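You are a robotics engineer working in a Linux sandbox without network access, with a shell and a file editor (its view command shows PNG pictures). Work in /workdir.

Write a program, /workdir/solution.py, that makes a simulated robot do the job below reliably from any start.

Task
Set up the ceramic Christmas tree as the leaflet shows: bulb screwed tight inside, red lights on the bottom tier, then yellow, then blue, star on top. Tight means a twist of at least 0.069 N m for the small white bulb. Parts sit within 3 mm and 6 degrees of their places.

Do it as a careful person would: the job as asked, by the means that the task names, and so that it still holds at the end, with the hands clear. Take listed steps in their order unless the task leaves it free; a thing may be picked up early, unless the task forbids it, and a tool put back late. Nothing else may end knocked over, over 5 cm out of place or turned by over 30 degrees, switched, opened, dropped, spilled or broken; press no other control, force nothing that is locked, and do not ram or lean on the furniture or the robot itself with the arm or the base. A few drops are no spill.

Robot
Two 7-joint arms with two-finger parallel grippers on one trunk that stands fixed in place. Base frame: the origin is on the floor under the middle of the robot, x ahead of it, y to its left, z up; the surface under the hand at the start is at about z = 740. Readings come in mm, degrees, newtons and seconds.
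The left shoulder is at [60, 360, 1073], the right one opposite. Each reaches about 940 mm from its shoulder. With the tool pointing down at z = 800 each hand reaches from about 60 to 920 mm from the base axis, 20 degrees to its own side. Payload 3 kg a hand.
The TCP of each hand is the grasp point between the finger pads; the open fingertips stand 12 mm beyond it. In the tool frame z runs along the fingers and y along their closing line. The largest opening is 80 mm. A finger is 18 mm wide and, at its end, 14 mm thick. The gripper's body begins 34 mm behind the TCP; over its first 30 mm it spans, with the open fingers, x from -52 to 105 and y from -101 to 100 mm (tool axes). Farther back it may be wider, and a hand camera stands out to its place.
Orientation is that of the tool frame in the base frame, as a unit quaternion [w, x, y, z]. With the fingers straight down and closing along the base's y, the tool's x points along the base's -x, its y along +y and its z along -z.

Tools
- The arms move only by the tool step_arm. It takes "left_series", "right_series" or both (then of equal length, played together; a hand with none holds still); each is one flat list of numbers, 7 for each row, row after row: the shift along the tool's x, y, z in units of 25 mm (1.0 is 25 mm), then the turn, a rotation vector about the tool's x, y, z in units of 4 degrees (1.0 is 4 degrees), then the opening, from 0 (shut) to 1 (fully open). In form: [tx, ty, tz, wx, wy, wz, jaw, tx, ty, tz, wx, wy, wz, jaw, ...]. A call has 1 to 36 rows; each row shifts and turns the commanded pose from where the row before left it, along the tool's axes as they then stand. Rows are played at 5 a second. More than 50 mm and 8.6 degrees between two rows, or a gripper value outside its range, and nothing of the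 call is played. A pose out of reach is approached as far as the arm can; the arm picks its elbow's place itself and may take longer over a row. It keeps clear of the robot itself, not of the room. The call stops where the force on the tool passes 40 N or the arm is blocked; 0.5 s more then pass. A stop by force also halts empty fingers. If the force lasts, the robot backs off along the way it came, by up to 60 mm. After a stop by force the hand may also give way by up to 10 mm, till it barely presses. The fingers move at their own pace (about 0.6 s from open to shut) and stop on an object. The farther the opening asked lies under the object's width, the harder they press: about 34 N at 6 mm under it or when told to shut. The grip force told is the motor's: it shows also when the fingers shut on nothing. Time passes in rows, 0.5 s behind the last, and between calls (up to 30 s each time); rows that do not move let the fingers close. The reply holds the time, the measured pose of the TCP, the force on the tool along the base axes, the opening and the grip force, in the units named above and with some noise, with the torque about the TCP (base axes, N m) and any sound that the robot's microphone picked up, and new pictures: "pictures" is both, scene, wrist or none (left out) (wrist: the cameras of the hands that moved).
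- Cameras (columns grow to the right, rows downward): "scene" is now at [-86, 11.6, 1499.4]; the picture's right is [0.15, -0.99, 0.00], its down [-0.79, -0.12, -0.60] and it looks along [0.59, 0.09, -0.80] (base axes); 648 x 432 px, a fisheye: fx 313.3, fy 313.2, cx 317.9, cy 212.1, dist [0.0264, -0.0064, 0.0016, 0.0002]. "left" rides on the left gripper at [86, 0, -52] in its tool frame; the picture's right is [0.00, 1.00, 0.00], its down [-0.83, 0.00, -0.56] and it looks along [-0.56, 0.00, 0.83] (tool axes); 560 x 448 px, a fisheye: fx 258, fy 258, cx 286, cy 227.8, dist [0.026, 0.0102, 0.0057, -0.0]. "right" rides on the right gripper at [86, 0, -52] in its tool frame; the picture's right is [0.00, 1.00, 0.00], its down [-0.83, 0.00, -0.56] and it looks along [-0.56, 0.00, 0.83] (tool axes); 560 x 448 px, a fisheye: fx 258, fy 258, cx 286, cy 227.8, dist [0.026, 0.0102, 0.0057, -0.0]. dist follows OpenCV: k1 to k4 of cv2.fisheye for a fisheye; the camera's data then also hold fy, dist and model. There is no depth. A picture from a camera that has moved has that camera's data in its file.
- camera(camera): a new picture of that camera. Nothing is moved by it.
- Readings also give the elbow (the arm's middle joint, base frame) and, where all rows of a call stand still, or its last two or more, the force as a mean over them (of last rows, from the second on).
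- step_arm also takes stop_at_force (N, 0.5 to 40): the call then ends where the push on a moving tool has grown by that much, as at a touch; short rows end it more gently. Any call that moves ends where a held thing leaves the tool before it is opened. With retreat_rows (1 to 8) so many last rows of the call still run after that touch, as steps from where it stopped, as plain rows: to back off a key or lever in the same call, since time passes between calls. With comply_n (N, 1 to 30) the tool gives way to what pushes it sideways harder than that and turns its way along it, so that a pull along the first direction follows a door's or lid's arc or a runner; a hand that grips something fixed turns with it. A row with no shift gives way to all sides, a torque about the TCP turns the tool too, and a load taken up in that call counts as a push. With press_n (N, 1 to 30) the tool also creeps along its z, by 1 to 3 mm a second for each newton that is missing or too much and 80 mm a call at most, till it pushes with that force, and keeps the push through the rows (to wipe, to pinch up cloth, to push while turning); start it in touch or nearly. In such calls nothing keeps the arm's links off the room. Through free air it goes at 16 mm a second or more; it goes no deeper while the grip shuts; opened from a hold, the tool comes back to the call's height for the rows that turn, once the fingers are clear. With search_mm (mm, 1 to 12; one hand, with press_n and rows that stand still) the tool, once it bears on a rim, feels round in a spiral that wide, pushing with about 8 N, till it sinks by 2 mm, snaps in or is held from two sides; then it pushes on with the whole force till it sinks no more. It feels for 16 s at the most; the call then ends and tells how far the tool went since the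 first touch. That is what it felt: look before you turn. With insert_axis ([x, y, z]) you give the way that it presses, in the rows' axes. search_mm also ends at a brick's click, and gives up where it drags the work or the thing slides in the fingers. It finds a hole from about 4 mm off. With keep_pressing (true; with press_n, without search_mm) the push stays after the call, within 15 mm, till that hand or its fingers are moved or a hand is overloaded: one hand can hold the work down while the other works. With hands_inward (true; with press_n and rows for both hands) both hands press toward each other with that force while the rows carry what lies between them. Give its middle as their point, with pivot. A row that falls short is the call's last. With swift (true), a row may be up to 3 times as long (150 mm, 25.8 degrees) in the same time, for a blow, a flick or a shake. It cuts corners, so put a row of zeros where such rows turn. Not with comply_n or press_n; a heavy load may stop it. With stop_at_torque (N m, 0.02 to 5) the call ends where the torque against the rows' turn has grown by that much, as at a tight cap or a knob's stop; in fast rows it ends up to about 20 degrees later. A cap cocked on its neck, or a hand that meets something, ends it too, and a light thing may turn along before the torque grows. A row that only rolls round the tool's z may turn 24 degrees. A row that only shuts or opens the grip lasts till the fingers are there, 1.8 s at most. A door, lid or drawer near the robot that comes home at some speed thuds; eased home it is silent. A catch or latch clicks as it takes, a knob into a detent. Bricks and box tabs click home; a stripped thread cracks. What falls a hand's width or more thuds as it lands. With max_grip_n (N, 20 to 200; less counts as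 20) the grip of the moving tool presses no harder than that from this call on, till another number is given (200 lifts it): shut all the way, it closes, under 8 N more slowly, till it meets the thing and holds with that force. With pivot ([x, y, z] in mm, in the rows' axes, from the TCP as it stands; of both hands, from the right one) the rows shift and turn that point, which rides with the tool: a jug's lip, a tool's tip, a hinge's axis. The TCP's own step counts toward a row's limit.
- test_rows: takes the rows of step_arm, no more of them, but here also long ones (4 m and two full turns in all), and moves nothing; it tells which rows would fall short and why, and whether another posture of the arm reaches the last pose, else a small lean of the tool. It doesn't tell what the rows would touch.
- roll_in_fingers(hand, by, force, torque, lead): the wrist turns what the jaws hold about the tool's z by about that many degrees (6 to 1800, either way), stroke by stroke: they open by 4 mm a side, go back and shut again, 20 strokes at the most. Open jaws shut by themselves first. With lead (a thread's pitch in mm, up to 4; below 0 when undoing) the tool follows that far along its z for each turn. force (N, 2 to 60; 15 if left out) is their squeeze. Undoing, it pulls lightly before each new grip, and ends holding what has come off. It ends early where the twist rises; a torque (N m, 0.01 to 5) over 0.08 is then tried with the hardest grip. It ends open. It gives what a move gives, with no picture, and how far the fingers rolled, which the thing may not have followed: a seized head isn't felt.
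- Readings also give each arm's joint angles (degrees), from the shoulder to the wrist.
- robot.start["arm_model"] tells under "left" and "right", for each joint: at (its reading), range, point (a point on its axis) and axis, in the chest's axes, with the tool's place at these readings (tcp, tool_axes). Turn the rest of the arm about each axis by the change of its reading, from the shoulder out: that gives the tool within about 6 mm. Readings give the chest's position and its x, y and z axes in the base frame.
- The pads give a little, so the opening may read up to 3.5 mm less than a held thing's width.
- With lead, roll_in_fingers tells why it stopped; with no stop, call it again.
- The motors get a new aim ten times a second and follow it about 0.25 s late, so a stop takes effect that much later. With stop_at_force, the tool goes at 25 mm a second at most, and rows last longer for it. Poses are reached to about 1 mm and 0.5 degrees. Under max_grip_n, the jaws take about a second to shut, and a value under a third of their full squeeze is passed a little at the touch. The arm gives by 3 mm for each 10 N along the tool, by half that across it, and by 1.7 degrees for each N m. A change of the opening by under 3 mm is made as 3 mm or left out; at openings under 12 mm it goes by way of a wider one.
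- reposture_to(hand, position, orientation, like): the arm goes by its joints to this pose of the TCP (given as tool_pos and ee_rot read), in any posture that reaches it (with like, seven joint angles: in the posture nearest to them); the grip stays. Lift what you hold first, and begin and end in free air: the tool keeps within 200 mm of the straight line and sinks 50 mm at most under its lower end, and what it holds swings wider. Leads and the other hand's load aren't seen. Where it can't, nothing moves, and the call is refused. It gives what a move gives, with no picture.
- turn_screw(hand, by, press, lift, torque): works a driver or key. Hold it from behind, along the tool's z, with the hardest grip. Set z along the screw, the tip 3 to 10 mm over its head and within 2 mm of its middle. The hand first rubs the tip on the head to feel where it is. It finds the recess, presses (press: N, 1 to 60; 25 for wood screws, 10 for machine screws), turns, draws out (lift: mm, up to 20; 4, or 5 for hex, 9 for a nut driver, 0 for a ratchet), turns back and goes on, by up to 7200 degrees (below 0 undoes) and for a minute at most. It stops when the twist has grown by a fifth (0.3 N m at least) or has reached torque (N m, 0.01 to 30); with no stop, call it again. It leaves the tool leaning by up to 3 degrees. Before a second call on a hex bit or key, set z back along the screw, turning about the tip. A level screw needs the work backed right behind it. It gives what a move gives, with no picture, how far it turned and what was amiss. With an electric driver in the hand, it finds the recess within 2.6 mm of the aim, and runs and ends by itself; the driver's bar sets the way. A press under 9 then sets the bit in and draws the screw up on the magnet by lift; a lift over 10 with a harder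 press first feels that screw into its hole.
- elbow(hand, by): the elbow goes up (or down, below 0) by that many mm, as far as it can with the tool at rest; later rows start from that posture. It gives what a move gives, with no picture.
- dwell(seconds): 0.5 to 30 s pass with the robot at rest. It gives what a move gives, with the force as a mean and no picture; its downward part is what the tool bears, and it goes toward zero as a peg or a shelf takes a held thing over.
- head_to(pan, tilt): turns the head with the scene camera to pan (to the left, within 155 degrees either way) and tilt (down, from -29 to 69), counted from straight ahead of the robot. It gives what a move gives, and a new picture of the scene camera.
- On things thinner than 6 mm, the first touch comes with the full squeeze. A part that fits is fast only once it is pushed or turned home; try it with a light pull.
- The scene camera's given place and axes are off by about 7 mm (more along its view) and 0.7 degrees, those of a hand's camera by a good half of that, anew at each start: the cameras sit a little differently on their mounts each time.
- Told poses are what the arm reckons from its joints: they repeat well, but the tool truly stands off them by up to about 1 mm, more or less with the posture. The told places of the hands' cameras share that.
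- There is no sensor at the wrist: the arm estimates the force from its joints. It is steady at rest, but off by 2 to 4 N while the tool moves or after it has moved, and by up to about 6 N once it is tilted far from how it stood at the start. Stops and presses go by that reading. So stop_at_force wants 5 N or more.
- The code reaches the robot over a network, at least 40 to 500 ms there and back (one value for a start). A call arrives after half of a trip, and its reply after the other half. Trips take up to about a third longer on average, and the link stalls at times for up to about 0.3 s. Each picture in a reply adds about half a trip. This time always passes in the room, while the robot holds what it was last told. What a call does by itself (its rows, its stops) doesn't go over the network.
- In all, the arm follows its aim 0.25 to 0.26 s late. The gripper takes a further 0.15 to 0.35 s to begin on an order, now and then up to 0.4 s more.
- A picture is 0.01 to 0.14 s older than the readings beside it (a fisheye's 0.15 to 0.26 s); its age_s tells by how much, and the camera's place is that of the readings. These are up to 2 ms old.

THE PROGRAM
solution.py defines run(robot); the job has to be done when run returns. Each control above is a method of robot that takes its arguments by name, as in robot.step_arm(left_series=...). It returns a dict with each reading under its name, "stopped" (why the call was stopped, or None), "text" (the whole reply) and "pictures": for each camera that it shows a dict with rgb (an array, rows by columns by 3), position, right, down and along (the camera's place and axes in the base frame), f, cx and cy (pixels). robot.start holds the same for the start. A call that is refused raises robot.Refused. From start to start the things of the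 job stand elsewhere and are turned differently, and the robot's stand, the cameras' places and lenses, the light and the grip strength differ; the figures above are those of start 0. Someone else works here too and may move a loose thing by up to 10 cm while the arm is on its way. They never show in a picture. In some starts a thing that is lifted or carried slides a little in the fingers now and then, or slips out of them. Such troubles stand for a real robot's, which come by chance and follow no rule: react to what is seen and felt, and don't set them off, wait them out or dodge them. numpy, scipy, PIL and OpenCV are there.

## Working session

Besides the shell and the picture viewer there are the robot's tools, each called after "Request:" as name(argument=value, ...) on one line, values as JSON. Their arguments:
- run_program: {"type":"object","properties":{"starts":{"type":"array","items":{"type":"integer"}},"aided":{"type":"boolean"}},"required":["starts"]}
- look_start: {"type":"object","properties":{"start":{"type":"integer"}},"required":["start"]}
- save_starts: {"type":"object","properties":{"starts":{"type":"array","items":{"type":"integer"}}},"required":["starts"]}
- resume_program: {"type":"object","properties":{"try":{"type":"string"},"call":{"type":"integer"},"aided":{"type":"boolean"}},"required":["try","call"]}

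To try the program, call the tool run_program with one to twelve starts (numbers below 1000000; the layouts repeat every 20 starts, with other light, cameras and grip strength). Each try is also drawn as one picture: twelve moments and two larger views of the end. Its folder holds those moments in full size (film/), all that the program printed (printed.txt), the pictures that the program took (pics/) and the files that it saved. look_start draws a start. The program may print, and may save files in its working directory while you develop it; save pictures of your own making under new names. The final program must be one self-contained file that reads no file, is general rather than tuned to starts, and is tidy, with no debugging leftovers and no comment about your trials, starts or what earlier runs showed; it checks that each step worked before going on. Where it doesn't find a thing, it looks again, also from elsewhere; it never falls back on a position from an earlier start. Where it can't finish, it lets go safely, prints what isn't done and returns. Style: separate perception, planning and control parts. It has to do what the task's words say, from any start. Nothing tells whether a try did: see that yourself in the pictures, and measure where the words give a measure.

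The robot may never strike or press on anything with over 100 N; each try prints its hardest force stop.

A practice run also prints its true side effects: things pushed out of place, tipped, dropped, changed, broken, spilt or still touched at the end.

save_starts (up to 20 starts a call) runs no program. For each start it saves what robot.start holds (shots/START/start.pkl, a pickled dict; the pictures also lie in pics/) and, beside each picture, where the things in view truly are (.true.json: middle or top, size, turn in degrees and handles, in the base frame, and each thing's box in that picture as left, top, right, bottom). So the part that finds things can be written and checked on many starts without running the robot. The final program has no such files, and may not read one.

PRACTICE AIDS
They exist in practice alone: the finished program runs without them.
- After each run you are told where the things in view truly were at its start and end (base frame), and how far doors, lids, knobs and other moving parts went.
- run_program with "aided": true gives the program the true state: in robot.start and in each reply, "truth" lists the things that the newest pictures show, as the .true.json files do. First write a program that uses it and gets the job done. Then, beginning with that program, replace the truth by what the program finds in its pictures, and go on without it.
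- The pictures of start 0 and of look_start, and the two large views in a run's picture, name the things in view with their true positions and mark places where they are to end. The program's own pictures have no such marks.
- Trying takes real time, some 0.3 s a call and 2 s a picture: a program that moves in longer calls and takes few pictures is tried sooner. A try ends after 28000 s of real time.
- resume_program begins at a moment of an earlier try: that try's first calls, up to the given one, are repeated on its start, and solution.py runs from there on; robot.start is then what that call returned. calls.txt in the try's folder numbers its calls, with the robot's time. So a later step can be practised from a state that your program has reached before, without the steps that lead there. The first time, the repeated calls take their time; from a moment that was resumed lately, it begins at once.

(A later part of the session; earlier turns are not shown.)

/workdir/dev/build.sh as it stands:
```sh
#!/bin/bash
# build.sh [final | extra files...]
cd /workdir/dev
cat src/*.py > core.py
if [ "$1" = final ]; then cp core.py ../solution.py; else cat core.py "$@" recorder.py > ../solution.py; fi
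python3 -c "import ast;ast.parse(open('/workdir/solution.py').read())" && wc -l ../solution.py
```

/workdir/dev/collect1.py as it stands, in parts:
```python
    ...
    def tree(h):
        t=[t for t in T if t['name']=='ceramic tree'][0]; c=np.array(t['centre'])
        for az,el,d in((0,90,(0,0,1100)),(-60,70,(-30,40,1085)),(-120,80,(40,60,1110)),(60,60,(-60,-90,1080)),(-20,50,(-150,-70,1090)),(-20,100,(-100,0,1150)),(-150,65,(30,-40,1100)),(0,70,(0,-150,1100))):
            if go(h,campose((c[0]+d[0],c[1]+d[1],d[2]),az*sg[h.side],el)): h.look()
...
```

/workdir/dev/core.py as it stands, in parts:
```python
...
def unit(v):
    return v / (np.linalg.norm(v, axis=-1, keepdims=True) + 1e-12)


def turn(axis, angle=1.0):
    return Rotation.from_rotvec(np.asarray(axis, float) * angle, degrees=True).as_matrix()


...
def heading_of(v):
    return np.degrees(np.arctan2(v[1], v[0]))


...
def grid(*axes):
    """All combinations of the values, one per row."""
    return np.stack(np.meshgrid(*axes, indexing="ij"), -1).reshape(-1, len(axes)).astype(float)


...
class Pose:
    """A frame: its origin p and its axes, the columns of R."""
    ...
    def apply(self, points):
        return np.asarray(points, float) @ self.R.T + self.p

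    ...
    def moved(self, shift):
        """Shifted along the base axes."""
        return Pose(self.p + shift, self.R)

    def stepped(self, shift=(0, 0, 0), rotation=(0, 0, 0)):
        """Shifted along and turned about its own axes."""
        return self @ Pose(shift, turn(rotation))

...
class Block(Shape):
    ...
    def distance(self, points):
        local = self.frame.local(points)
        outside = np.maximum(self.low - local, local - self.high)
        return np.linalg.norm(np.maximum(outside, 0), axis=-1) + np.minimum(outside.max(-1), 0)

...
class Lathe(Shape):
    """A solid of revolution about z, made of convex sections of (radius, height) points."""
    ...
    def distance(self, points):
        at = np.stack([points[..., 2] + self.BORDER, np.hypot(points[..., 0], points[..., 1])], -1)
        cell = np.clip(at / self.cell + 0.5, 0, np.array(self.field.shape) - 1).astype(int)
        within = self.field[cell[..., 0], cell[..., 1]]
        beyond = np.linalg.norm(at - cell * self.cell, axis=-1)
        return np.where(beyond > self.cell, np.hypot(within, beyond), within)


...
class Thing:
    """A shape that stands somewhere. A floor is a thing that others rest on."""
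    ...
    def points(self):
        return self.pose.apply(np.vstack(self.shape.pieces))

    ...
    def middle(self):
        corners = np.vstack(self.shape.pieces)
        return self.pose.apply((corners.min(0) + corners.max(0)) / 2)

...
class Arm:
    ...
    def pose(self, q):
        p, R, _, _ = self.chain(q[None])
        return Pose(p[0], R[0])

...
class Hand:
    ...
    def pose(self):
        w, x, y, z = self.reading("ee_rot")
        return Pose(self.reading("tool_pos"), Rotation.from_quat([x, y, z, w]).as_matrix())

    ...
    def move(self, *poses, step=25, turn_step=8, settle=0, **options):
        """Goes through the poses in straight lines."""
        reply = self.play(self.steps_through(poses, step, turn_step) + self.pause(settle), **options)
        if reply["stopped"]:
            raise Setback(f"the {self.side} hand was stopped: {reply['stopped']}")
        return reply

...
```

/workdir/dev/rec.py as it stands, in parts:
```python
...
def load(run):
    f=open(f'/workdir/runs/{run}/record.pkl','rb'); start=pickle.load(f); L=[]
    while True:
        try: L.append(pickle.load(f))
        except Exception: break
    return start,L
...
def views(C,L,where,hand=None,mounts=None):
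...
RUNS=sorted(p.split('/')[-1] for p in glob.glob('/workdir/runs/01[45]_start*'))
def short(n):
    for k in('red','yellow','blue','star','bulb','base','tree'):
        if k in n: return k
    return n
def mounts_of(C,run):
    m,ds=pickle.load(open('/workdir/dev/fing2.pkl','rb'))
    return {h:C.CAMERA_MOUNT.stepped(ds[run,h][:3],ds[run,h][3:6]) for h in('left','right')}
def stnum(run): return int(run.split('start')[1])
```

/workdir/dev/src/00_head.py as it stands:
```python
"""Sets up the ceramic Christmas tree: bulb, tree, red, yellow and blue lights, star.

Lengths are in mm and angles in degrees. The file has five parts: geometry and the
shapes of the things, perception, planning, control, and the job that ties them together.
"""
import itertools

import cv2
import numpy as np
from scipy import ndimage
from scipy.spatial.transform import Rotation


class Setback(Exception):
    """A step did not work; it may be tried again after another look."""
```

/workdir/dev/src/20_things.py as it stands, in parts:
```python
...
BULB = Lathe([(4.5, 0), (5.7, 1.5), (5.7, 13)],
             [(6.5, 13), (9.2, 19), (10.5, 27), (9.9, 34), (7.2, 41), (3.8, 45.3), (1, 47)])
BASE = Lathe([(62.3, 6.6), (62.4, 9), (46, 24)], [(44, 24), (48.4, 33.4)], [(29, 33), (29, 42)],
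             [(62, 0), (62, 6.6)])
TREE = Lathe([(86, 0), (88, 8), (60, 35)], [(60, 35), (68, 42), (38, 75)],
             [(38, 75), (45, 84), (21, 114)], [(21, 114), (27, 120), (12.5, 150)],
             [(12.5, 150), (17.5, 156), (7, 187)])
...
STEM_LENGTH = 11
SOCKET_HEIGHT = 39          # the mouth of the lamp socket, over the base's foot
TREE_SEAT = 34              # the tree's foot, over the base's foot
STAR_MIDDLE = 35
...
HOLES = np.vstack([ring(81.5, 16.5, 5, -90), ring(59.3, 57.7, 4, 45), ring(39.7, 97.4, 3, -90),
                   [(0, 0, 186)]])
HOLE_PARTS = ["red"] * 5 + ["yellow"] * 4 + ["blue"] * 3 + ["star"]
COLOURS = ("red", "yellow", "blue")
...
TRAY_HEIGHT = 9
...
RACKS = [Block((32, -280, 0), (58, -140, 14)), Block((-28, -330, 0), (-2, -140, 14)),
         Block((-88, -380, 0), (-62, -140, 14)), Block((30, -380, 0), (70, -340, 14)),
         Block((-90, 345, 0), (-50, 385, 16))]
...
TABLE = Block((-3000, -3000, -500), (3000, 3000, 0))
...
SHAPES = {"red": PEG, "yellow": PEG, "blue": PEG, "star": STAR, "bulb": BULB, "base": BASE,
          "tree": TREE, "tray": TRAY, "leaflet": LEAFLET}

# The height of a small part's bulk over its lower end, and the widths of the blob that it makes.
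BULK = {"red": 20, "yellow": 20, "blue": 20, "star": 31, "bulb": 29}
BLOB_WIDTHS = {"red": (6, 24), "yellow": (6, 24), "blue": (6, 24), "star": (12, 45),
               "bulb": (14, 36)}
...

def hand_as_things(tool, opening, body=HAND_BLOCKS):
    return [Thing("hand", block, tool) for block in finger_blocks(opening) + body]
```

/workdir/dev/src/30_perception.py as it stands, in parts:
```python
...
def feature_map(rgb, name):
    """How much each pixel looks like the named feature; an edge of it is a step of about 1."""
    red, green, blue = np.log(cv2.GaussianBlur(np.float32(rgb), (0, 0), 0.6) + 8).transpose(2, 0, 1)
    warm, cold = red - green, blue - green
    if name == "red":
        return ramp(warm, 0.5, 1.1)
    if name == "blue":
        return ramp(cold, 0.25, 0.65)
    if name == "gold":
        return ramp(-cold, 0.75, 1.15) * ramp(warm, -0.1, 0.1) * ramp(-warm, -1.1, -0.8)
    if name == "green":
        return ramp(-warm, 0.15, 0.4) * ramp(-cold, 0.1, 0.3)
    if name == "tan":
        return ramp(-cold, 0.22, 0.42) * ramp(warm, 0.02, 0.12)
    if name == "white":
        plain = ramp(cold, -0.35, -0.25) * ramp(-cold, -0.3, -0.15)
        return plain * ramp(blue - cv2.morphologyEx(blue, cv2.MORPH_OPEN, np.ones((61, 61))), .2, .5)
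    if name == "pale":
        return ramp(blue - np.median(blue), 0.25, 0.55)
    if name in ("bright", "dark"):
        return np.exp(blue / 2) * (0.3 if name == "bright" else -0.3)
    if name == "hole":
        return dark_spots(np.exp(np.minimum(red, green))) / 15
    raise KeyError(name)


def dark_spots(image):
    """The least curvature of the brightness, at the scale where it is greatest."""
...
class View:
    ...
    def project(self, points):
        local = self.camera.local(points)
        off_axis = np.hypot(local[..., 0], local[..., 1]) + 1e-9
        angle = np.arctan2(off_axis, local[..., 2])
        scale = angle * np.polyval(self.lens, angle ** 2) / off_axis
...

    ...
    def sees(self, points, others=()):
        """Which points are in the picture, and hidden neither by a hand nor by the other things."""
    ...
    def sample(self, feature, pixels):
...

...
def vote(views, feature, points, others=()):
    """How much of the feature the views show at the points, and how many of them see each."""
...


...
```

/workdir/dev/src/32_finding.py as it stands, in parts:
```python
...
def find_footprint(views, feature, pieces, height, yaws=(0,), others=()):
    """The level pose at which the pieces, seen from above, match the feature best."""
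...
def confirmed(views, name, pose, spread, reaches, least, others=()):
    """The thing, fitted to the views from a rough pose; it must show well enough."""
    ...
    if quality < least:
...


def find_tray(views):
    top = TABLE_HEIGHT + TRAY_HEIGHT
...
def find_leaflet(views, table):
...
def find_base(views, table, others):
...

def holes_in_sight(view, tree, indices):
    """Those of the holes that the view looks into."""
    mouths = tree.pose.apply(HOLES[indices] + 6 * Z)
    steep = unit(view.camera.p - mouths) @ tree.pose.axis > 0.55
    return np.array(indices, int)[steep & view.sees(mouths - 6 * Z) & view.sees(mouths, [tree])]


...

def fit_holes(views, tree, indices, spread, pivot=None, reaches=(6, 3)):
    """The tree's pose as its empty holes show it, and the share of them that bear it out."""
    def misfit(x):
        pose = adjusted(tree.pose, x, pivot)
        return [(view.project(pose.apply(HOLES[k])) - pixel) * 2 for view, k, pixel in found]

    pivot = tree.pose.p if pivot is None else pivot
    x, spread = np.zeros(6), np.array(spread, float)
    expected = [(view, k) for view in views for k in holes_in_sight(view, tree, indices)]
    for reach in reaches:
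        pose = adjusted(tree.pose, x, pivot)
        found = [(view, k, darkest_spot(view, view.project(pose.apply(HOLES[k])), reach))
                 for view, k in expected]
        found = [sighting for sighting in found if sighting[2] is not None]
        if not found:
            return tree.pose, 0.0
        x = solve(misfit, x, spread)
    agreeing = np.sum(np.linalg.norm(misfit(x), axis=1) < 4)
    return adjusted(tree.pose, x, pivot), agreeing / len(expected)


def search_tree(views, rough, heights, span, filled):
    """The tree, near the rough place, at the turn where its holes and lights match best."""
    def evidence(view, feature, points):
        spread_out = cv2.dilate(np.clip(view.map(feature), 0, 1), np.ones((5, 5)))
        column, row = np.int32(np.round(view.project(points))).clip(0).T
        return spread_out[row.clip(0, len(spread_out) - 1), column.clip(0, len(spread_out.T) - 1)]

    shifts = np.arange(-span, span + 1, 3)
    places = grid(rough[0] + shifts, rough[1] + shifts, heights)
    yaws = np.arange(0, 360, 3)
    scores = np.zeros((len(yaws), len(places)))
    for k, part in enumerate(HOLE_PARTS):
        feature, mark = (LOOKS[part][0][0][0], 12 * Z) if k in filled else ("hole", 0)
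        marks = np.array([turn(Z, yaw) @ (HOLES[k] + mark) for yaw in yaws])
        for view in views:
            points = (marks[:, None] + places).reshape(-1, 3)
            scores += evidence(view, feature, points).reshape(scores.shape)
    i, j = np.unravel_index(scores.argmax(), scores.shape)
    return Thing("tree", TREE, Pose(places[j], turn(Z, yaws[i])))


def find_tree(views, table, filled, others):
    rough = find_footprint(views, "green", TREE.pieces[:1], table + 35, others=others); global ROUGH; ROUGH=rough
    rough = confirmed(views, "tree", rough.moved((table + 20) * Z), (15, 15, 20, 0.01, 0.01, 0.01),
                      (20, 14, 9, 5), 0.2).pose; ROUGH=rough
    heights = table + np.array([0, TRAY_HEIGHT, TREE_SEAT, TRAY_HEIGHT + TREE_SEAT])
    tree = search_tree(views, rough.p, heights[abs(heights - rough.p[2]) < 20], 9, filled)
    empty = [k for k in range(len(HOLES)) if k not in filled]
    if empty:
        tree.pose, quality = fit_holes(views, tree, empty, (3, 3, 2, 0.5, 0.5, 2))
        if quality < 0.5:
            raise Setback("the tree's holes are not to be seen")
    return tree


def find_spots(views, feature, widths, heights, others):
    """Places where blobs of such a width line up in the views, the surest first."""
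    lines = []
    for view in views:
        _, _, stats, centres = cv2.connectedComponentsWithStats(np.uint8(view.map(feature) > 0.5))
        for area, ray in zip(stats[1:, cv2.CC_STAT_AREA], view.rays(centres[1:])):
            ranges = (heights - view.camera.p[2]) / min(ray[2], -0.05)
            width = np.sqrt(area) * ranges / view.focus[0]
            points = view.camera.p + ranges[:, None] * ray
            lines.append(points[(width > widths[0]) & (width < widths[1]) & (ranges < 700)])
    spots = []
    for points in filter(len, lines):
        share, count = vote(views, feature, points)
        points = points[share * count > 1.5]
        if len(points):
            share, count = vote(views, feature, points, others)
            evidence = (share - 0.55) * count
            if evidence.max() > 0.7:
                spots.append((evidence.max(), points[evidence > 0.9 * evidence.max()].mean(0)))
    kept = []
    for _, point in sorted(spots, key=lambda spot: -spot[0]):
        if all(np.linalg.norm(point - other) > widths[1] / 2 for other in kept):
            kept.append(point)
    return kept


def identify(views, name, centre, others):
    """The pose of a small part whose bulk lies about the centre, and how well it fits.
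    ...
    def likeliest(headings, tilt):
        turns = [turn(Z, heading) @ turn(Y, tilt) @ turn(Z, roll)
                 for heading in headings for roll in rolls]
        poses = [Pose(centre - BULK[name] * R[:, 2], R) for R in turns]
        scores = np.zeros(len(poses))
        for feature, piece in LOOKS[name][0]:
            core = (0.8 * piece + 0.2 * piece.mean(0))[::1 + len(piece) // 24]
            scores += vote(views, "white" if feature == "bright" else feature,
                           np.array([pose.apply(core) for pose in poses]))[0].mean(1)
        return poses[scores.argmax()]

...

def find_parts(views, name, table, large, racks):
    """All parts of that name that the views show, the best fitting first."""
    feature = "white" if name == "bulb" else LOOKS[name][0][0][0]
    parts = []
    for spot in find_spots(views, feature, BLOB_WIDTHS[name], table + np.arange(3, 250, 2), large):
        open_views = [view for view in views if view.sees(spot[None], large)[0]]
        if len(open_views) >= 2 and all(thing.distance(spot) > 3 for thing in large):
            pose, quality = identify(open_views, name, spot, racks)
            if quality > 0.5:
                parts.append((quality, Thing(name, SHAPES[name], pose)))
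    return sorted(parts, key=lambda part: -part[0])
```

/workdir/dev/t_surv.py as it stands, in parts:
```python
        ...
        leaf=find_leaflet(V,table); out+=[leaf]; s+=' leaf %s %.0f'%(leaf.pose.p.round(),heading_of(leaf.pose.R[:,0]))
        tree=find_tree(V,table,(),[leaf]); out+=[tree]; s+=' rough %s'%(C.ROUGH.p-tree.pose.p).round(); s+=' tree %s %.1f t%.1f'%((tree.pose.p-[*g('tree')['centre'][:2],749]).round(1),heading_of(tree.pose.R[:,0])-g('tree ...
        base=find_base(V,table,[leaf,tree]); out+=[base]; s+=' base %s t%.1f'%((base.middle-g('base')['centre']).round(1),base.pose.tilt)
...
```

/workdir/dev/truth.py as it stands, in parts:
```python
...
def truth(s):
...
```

View /workdir/dev/a.png

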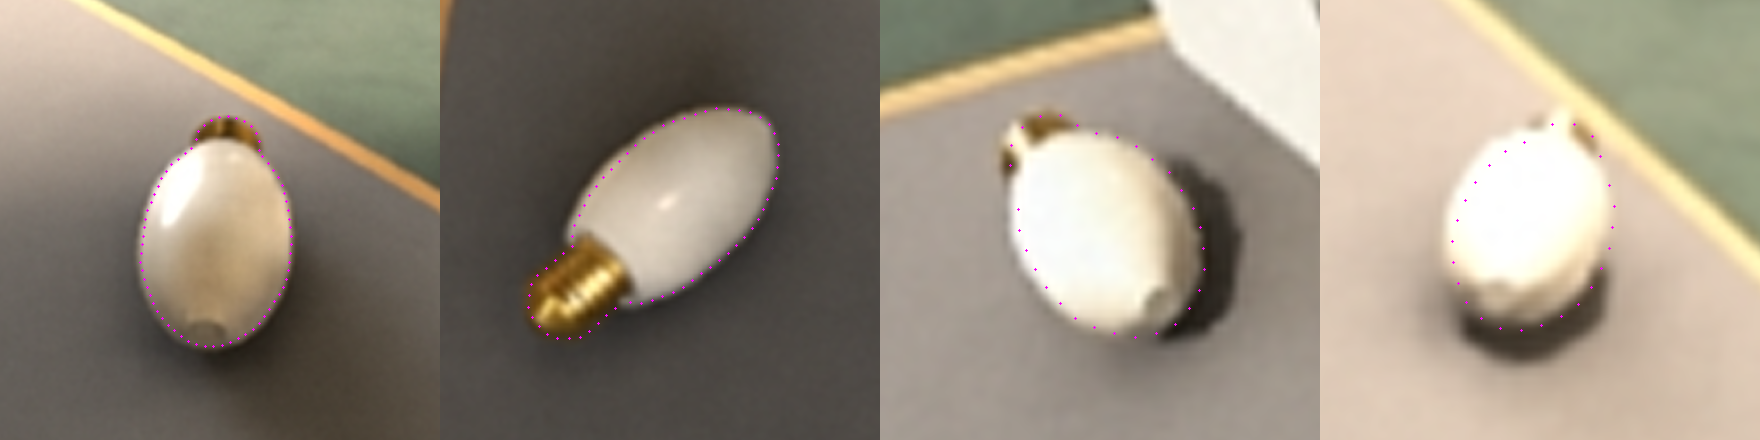

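```bash
cd /workdir/dev; python3 - <<'E'
s=open('src/20_things.py').read()
a=s.index("BULB = "); b=s.index("BASE = ")
s=s[:a]+'''BULB = Lathe([(2.9, 0), (5.6, 3), (5.6, 13)],
             [(7.3, 13), (9.7, 19), (10.5, 27), (10.1, 34), (7.6, 41), (4.6, 45), (2.2, 47)])
'''+s[b:]
open('src/20_things.py','w').write(s)
s=open('src/32_finding.py').read()
s=s.replace("; global ROUGH; ROUGH=rough","").replace("; ROUGH=rough","").replace("< 20], 9, filled","< 20], 6, filled")
open('src/32_finding.py','w').write(s)
s=open('t_surv.py').read()
s=s.replace("s+=' rough %s'%(C.ROUGH.p-tree.pose.p).round(); ","")
open('t_surv.py','w').write(s)
E
./build.sh collect1.py; cat > t_parts.py <<'E'
from shp0 import *
for run in sys.argv[1:] or RUNS:
    st,L=load(run); T=truth(stnum(run)%20); V=views(C,L,'survey',None,mounts_of(C,run))
    tray=find_tray(V); table=tray.pose.p[2]-9; leaf=find_leaflet(V,table); tree=find_tree(V,table,(),[leaf]); base=find_base(V,table,[leaf,tree])
    racks=[Thing('rack',b,tray.pose) for b in RACKS]; t0=time.time(); s=run[-2:]
    for n in ('bulb','star','red','yellow','blue'):
        P=find_parts(V,n,table,[leaf,tree,base],racks); TT=[t for t in T if short(t['name'])==n]; s+=' |%s %d/%d'%(n[0],len(P),len(TT))
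        for q,p in P:
            t=min(TT,key=lambda t:np.linalg.norm(p.middle-t['centre'])); e=np.linalg.norm(p.middle-t['centre'])
            if e>8: s+=' FALSE(%.2f %s)'%(q,p.middle.round())
            elif e>3 or abs(p.pose.tilt-t['tilt'])>10 or q<0.75: s+=' (q%.2f e%.1f t%.0f/%d)'%(q,e,p.pose.tilt,t['tilt'])
    print(s,'%.0fs'%(time.time()-t0),flush=True)
E
python3 t_parts.py
```

```text
1121 ../solution.py
20 |b 5/1 FALSE(0.77 [433. 162. 754.]) FALSE(0.71 [474. 163. 794.]) FALSE(0.66 [531. 146. 751.]) FALSE(0.52 [550. 202. 791.]) |s 1/1 (q0.77 e6.0 t2/0) |r 5/5 |y 5/4 FALSE(0.69 [ 641. -333.  774.]) |b 3/3 15s
21 |b 9/1 (q0.82 e4.7 t90/90) FALSE(0.74 [554. 329. 794.]) FALSE(0.71 [549. 410. 843.]) FALSE(0.69 [480. 306. 754.]) FALSE(0.68 [534. 341. 839.]) FALSE(0.67 [577. 317. 754.]) FALSE(0.65 [470. 345. 794.]) FALSE(0.57 [477. 174. 751.]) FALSE(0.50 [455. 779. 867.]) |s 1/1 (q0.50 e5.8 t3/0) |r 5/5 |y 5/4 FALSE(0.73 [ 640. -176.  771.]) (q0.71 e1.7 t13/0) (q0.63 e4.1 t1/0) |b 3/3 13s
22 |b 6/1 FALSE(0.78 [539. 404. 796.]) FALSE(0.77 [514. 406. 754.]) FALSE(0.76 [592. 346. 754.]) FALSE(0.75 [563. 404. 834.]) FALSE(0.68 [620. 375. 794.]) FALSE(0.59 [566. 212. 751.]) |s 1/1 |r 5/5 |y 6/4 (q0.76 e1.0 t15/0) FALSE(0.73 [ 725. -150.  770.]) (q0.73 e1.7 t2/0) FALSE(0.66 [ 723. -151.  788.]) |b 3/3 (q0.80 e1.1 t20/0) 17s
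23 |b 4/1 FALSE(0.75 [547. 292. 794.]) FALSE(0.72 [437. 273. 752.]) FALSE(0.54 [482. 292. 834.]) FALSE(0.50 [540. 376. 802.]) |s 1/1 (q0.80 e3.0 t3/0) |r 5/5 (q0.97 e3.4 t91/90) |y 5/4 FALSE(0.66 [ 625. -274.  781.]) |b 3/3 21s
26 |b 5/1 (q0.93 e3.4 t85/90) FALSE(0.73 [595. 269. 755.]) FALSE(0.71 [566. 176. 754.]) FALSE(0.70 [602. 159. 794.]) FALSE(0.52 [646. 160. 842.]) |s 1/1 (q0.74 e5.2 t1/0) |r 5/5 |y 5/4 (q0.74 e3.6 t13/0) FALSE(0.74 [ 658. -286.  779.]) |b 3/3 19s
30 |b 9/1 FALSE(0.83 [621. 245. 795.]) FALSE(0.81 [702. 211. 796.]) FALSE(0.81 [595. 249. 755.]) FALSE(0.67 [671. 186. 754.]) FALSE(0.67 [636. 339. 757.]) FALSE(0.59 [644. 241. 840.]) FALSE(0.59 [699. 318. 797.]) FALSE(0.55 [673. 305. 833.]) |s 1/1 (q0.74 e4.0 t0/0) |r 5/5 |y 5/4 (q0.89 e7.2 t94/90) (q0.70 e1.6 t1/0) FALSE(0.64 [ 692. -283.  779.]) |b 3/3 23s
31 |b 9/1 FALSE(0.77 [486.  97. 753.]) FALSE(0.71 [511. 130. 793.]) FALSE(0.69 [402. 148. 752.]) FALSE(0.66 [530. 214. 797.]) FALSE(0.66 [446. 231. 793.]) FALSE(0.62 [427. 149. 793.]) FALSE(0.60 [559. 162. 760.]) FALSE(0.57 [467. 218. 833.]) |s 1/1 (q0.79 e5.5 t1/0) |r 5/5 |y 5/4 (q0.74 e2.9 t21/0) FALSE(0.66 [ 641. -378.  772.]) |b 3/3 21s
32 |b 5/1 FALSE(0.77 [662. 428. 797.]) FALSE(0.57 [682. 440. 839.]) FALSE(0.56 [623. 525. 765.]) FALSE(0.51 [643. 511. 805.]) |s 1/1 (q0.66 e2.6 t1/0) |r 5/5 |y 5/4 (q0.72 e1.9 t1/0) (q0.61 e1.6 t71/90) FALSE(0.61 [ 691. -231.  779.]) |b 3/3 17s
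33 |b 7/1 (q0.92 e4.1 t88/90) FALSE(0.64 [548. 208. 758.]) FALSE(0.62 [666. 316. 755.]) FALSE(0.59 [538. 246. 800.]) FALSE(0.59 [623. 232. 793.]) FALSE(0.56 [558. 333. 811.]) FALSE(0.55 [646. 220. 764.]) |s 1/1 (q0.71 e4.8 t3/0) |r 5/5 (q0.91 e3.0 t89/90) (q0.88 e3.2 t1/0) (q0.73 e3.1 t1/0) |y 5/4 (q0.73 e1.6 t1/0) FALSE(0.68 [ 640. -329.  770.]) (q0.68 e1.7 t1/0) |b 3/3 FALSE(0.69 [707. 138. 775.]) 25s
34 |b 5/1 FALSE(0.76 [611. 120. 794.]) FALSE(0.70 [537. 165. 793.]) FALSE(0.68 [577.  97. 752.]) FALSE(0.52 [597. 219. 826.]) |s 1/1 (q0.79 e5.3 t2/0) |r 5/5 |y 6/4 FALSE(0.71 [ 642. -373.  774.]) FALSE(0.68 [ 642. -374.  771.]) |b 3/3 23s
36 |b 4/1 FALSE(0.74 [547. 363. 795.]) FALSE(0.60 [742. 788. 748.]) FALSE(0.58 [745. 792. 744.]) FALSE(0.52 [628. 332. 798.]) |s 1/1 (q0.79 e4.8 t1/0) |r 5/5 |y 6/4 (q0.70 e3.3 t1/0) FALSE(0.65 [ 703. -182.  774.]) FALSE(0.59 [ 702. -181.  787.]) |b 3/3 (q0.84 e3.0 t1/0) 22s
37 |b 3/1 FALSE(0.72 [558. 158. 795.]) FALSE(0.70 [575. 122. 754.]) FALSE(0.69 [641. 247. 795.]) |s 1/1 (q0.70 e4.6 t2/0) |r 5/5 |y 5/4 (q0.73 e1.1 t1/0) FALSE(0.67 [ 653. -369.  771.]) |b 3/3 22s
```

```bash
cd /workdir/dev; python3 - <<'E'
s=open('src/32_finding.py').read()
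a=s.index("def search_tree"); b=s.index("def find_spots")
s=s[:a]+'''def search_tree(views, rough, heights):
    """The tree's pose near the rough place, at the turn where its holes or lights match best."""
    shifts, yaws = np.arange(-6, 7, 3), np.arange(0, 360, 3)
    places = grid(rough[0] + shifts, rough[1] + shifts, heights)
    turns = np.array([turn(Z, yaw) for yaw in yaws])
    scores = np.zeros((len(yaws), len(places)))
    for view, (hole, part) in itertools.product(views, zip(HOLES, HOLE_PARTS)):
        scores += np.maximum(*(
            view.sample(feature, view.project((turns @ point)[:, None] + places)).clip(0, 1)
            for feature, point in (("near hole", hole), (FEATURES[part], hole + 10 * Z))))
    i, j = np.unravel_index(scores.argmax(), scores.shape)
    return Pose(places[j], turns[i])


def find_tree(views, table, others):
    """The tree, and which of its holes are filled."""
    rough = find_footprint(views, "green", TREE.pieces[:1], table + 35, others=others)
    tree = confirmed(views, "tree", rough.moved((table + 20) * Z), (15, 15, 20, 0.01, 0.01, 0.01),
                     (20, 14, 9, 5), 0.2)
    heights = table + np.array([0, TRAY_HEIGHT, TREE_SEAT, TRAY_HEIGHT + TREE_SEAT])
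    tree.pose = search_tree(views, tree.pose.p, heights[np.argsort(abs(heights - tree.pose.p[2]))[:2]])
    filled = {k for k, part in enumerate(HOLE_PARTS) if vote(
        views, FEATURES[part], seat(tree, k).apply([BULK[part] * Z]), [tree])[0] > 0.5}
    if len(filled) < len(HOLES):
        tree.pose, quality = fit_holes(views, tree, filled, (3, 3, 2, 0.5, 0.5, 2))
        if quality < 0.5:
            raise Setback("the tree's holes are not to be seen")
    return tree, filled


'''+s[b:]
s=s.replace('''def holes_in_sight(view, tree, indices):
    """Those of the holes that the view looks into."""
    mouths = tree.pose.apply(HOLES[indices] + 6 * Z)
    steep = unit(view.camera.p - mouths) @ tree.pose.axis > 0.55
    return np.array(indices, int)[steep & view.sees(mouths - 6 * Z) & view.sees(mouths, [tree])]
''','''def holes_in_sight(view, tree):
    """The holes that the view looks into."""
    mouths, above = tree.pose.apply(HOLES), tree.pose.apply(HOLES + 6 * Z)
    steep = unit(view.camera.p - mouths) @ tree.pose.axis > 0.5
    return np.flatnonzero(steep & view.sees(mouths) & view.sees(above, [tree]))
''')
s=s.replace("def fit_holes(views, tree, indices,","def fit_holes(views, tree, filled,").replace("for k in holes_in_sight(view, tree, indices)]","for k in holes_in_sight(view, tree) if k not in filled]")
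a=s.index("def find_parts")
s=s[:a]+'''def find_parts(views, name, table, large, small, racks):
    """The parts of that name that the views show apart from the known things, the surest first."""
    found = []
    for spot in find_spots(views, FEATURES[name], BLOB_WIDTHS[name], table + np.arange(3, 250, 2),
                           large):
        open_views = [view for view in views if view.sees(spot[None], large)[0]]
        if len(open_views) < 2 or min(thing.distance(spot) for thing in large + small) < 3:
            continue
        pose, quality = identify(open_views, name, spot, racks)
        part = Thing(name, SHAPES[name], pose)
        if quality > 0.45 and min(thing.distance(part.points()).min() for thing in large) > -3:
            found.append((quality, part))
    parts = []
    for _, part in sorted(found, key=lambda pair: -pair[0]):
        if all(other.distance(part.middle) > 2 for other in small + parts):
            parts.append(part)
    return parts


class Scene:
    """What is known of the things on the table."""

    def __init__(self, views):
        self.tray = find_tray(views)
        self.tray.floor = True
        self.table = Thing("table", TABLE, self.tray.pose.stepped(-TRAY_HEIGHT * Z), floor=True)
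        self.racks = [Thing("rack", rack, self.tray.pose) for rack in RACKS]
        self.leaflet = find_leaflet(views, self.height)
        self.bulb_in = False
        self.update(views)

    def update(self, views):
        """Finds anew all that can move."""
        self.tree, self.filled = find_tree(views, self.height, [self.leaflet])
        if self.tree_up:
            self.base = Thing("base", BASE, self.tree.pose.stepped(-TREE_SEAT * Z))
        else:
            self.base = find_base(views, self.height, [self.leaflet, self.tree])
        self.loose = []
        for name in ("star", "bulb", *COLOURS):
            if self.wanted(name):
                self.loose += find_parts(views, name, self.height,
                                         [self.leaflet, self.tree, self.base],
                                         self.loose + self.mounted(), self.racks)[:self.wanted(name)]

    @property
    def height(self):
        return self.table.pose.p[2]

    @property
    def tree_up(self):
        return self.tree.pose.p[2] > self.height + TREE_SEAT - 10

    def empty_holes(self, name):
        return [k for k, part in enumerate(HOLE_PARTS) if part == name and k not in self.filled]

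    def wanted(self, name):
        """How many parts of that name are still to be put in."""
        return int(not self.bulb_in and not self.tree_up) if name == "bulb" else len(
            self.empty_holes(name))

    def parts(self, name):
        return [part for part in self.loose if part.name == name]

    def mounted(self):
        """The parts that are in their places and can be seen."""
        parts = [Thing(HOLE_PARTS[k], SHAPES[HOLE_PARTS[k]], seat(self.tree, k)) for k in self.filled]
        if self.bulb_in and not self.tree_up:
            parts.append(Thing("bulb", BULB, self.base.pose.stepped(BULB_ON_THREAD * Z)))
        return parts

    def things(self, without=()):
        return [thing for thing in (self.table, self.tray, *self.racks, self.leaflet, self.base,
                                    self.tree, *self.loose, *self.mounted()) if thing not in without]

    def floor_under(self, point):
        """The height of the table or tray below the point."""
        over_tray = self.tray.distance(np.array([*point[:2], self.height + TRAY_HEIGHT / 2])) < 0
        return self.height + TRAY_HEIGHT * over_tray

    def with_tree_at(self, pose):
        """A copy of the scene, with the tree elsewhere."""
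        other = copy.copy(self)
        other.tree = Thing("tree", TREE, pose)
        return other


'''
s=s.replace('''vote(views, "white" if feature == "bright" else feature,''','''vote(views, FEATURES[name] if feature == "bright" else feature,''')
open('src/32_finding.py','w').write(s)
s=open('src/30_perception.py').read()
s=s.replace('''    if name == "hole":
        return dark_spots(np.exp(np.minimum(red, green))) / 15
''','''    if name in ("hole", "near hole"):
        spots = dark_spots(np.exp(np.minimum(red, green))) / 15
        return spots if name == "hole" else cv2.dilate(spots, np.ones((5, 5)))
''')
open('src/30_perception.py','w').write(s)
s=open('src/00_head.py').read().replace("import itertools","import copy\nimport itertools")
open('src/00_head.py','w').write(s)
s=open('src/20_things.py').read()
s=s.replace("SOCKET_HEIGHT = 39          # the mouth of the lamp socket, over the base's foot\n","SOCKET_HEIGHT = 38          # the mouth of the lamp socket, over the base's foot\nBULB_ON_THREAD = 33         # the bulb's lower end before it is screwed in, over the base's foot\n")
s=s.replace('''BLOB_WIDTHS = ''','''FEATURES = {"red": "red", "yellow": "gold", "blue": "blue", "star": "gold", "bulb": "white"}
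BLOB_WIDTHS = ''').replace("# The height of a small part's bulk over its lower end, and the widths of the blob that it makes.","# Small parts: the height of their bulk, and the colour and the widths of the blobs they make.")
s=s.replace('''def hand_as_things''','''def seat(tree, hole):
    """The pose of a part that sits in the hole."""
    return tree.pose.stepped(HOLES[hole] - STEM_LENGTH * Z)


def hand_as_things''')
open('src/20_things.py','w').write(s)
E
./build.sh collect1.py; cat > t_scene.py <<'E'
from shp0 import *
OUT={}
for run in sys.argv[1:] or RUNS:
    st,L=load(run); T=truth(stnum(run)%20); V=views(C,L,'survey',None,mounts_of(C,run)); t0=time.time()
    S=Scene(V); s=run[-2:]+' n=%d %s'%(len(S.loose),S.filled)
    for p in S.loose:
        t=min([t for t in T if short(t['name'])==p.name],key=lambda t:np.linalg.norm(p.middle-t['centre'])); e=np.linalg.norm(p.middle-t['centre'])
        if e>8: s+=' FALSE %s %s'%(p.name,p.middle.round())
        elif t['tilt']>20 or p.pose.tilt>10: s+=' (%s e%.0f t%.0f/%d h%.0f y%d)'%(p.name[:3],e,p.pose.tilt,t['tilt'],heading_of(p.pose.axis),t['yaw'])
    print(s,'%.0fs'%(time.time()-t0),flush=True); OUT[stnum(run)]=dict(leaf=S.leaflet.pose,loose=[(p.name,p.pose) for p in S.loose])
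if len(sys.argv)==1: pickle.dump(OUT,open('scenes.pkl','wb'))
E
python3 t_scene.py
```

```text
1199 ../solution.py
20 n=14 set() (bul e1 t86/90 h-133 y1) 22s
21 n=14 set() (bul e5 t90/90 h-2 y87) (red e1 t91/90 h-9 y-100) (yel e2 t13/0 h130 y-24) 18s
22 n=14 set() FALSE bulb [566. 212. 751.] (red e2 t85/90 h178 y-90) (yel e1 t15/0 h-135 y-57) (blu e1 t20/0 h-136 y126) 25s
23 n=13 set() (red e3 t91/90 h-15 y-104) 29s
26 n=14 set() (bul e3 t85/90 h-35 y56) (yel e4 t13/0 h134 y100) 26sTraceback (most recent call last):
  File "/workdir/dev/t_scene.py", line 5, in <module>
    S=Scene(V); s=run[-2:]+' n=%d %s'%(len(S.loose),S.filled)
  File "/workdir/dev/core.py", line 785, in __init__
    self.update(views)
    ~~~~~~~~~~~^^^^^^^
  File "/workdir/dev/core.py", line 789, in update
    self.tree, self.filled = find_tree(views, self.height, [self.leaflet])
                             ~~~~~~~~~^^^^^^^^^^^^^^^^^^^^^^^^^^^^^^^^^^^^
  File "/workdir/dev/core.py", line 696, in find_tree
    raise Setback("the tree's holes are not to be seen")
core.Setback: the tree's holes are not to be seen
```

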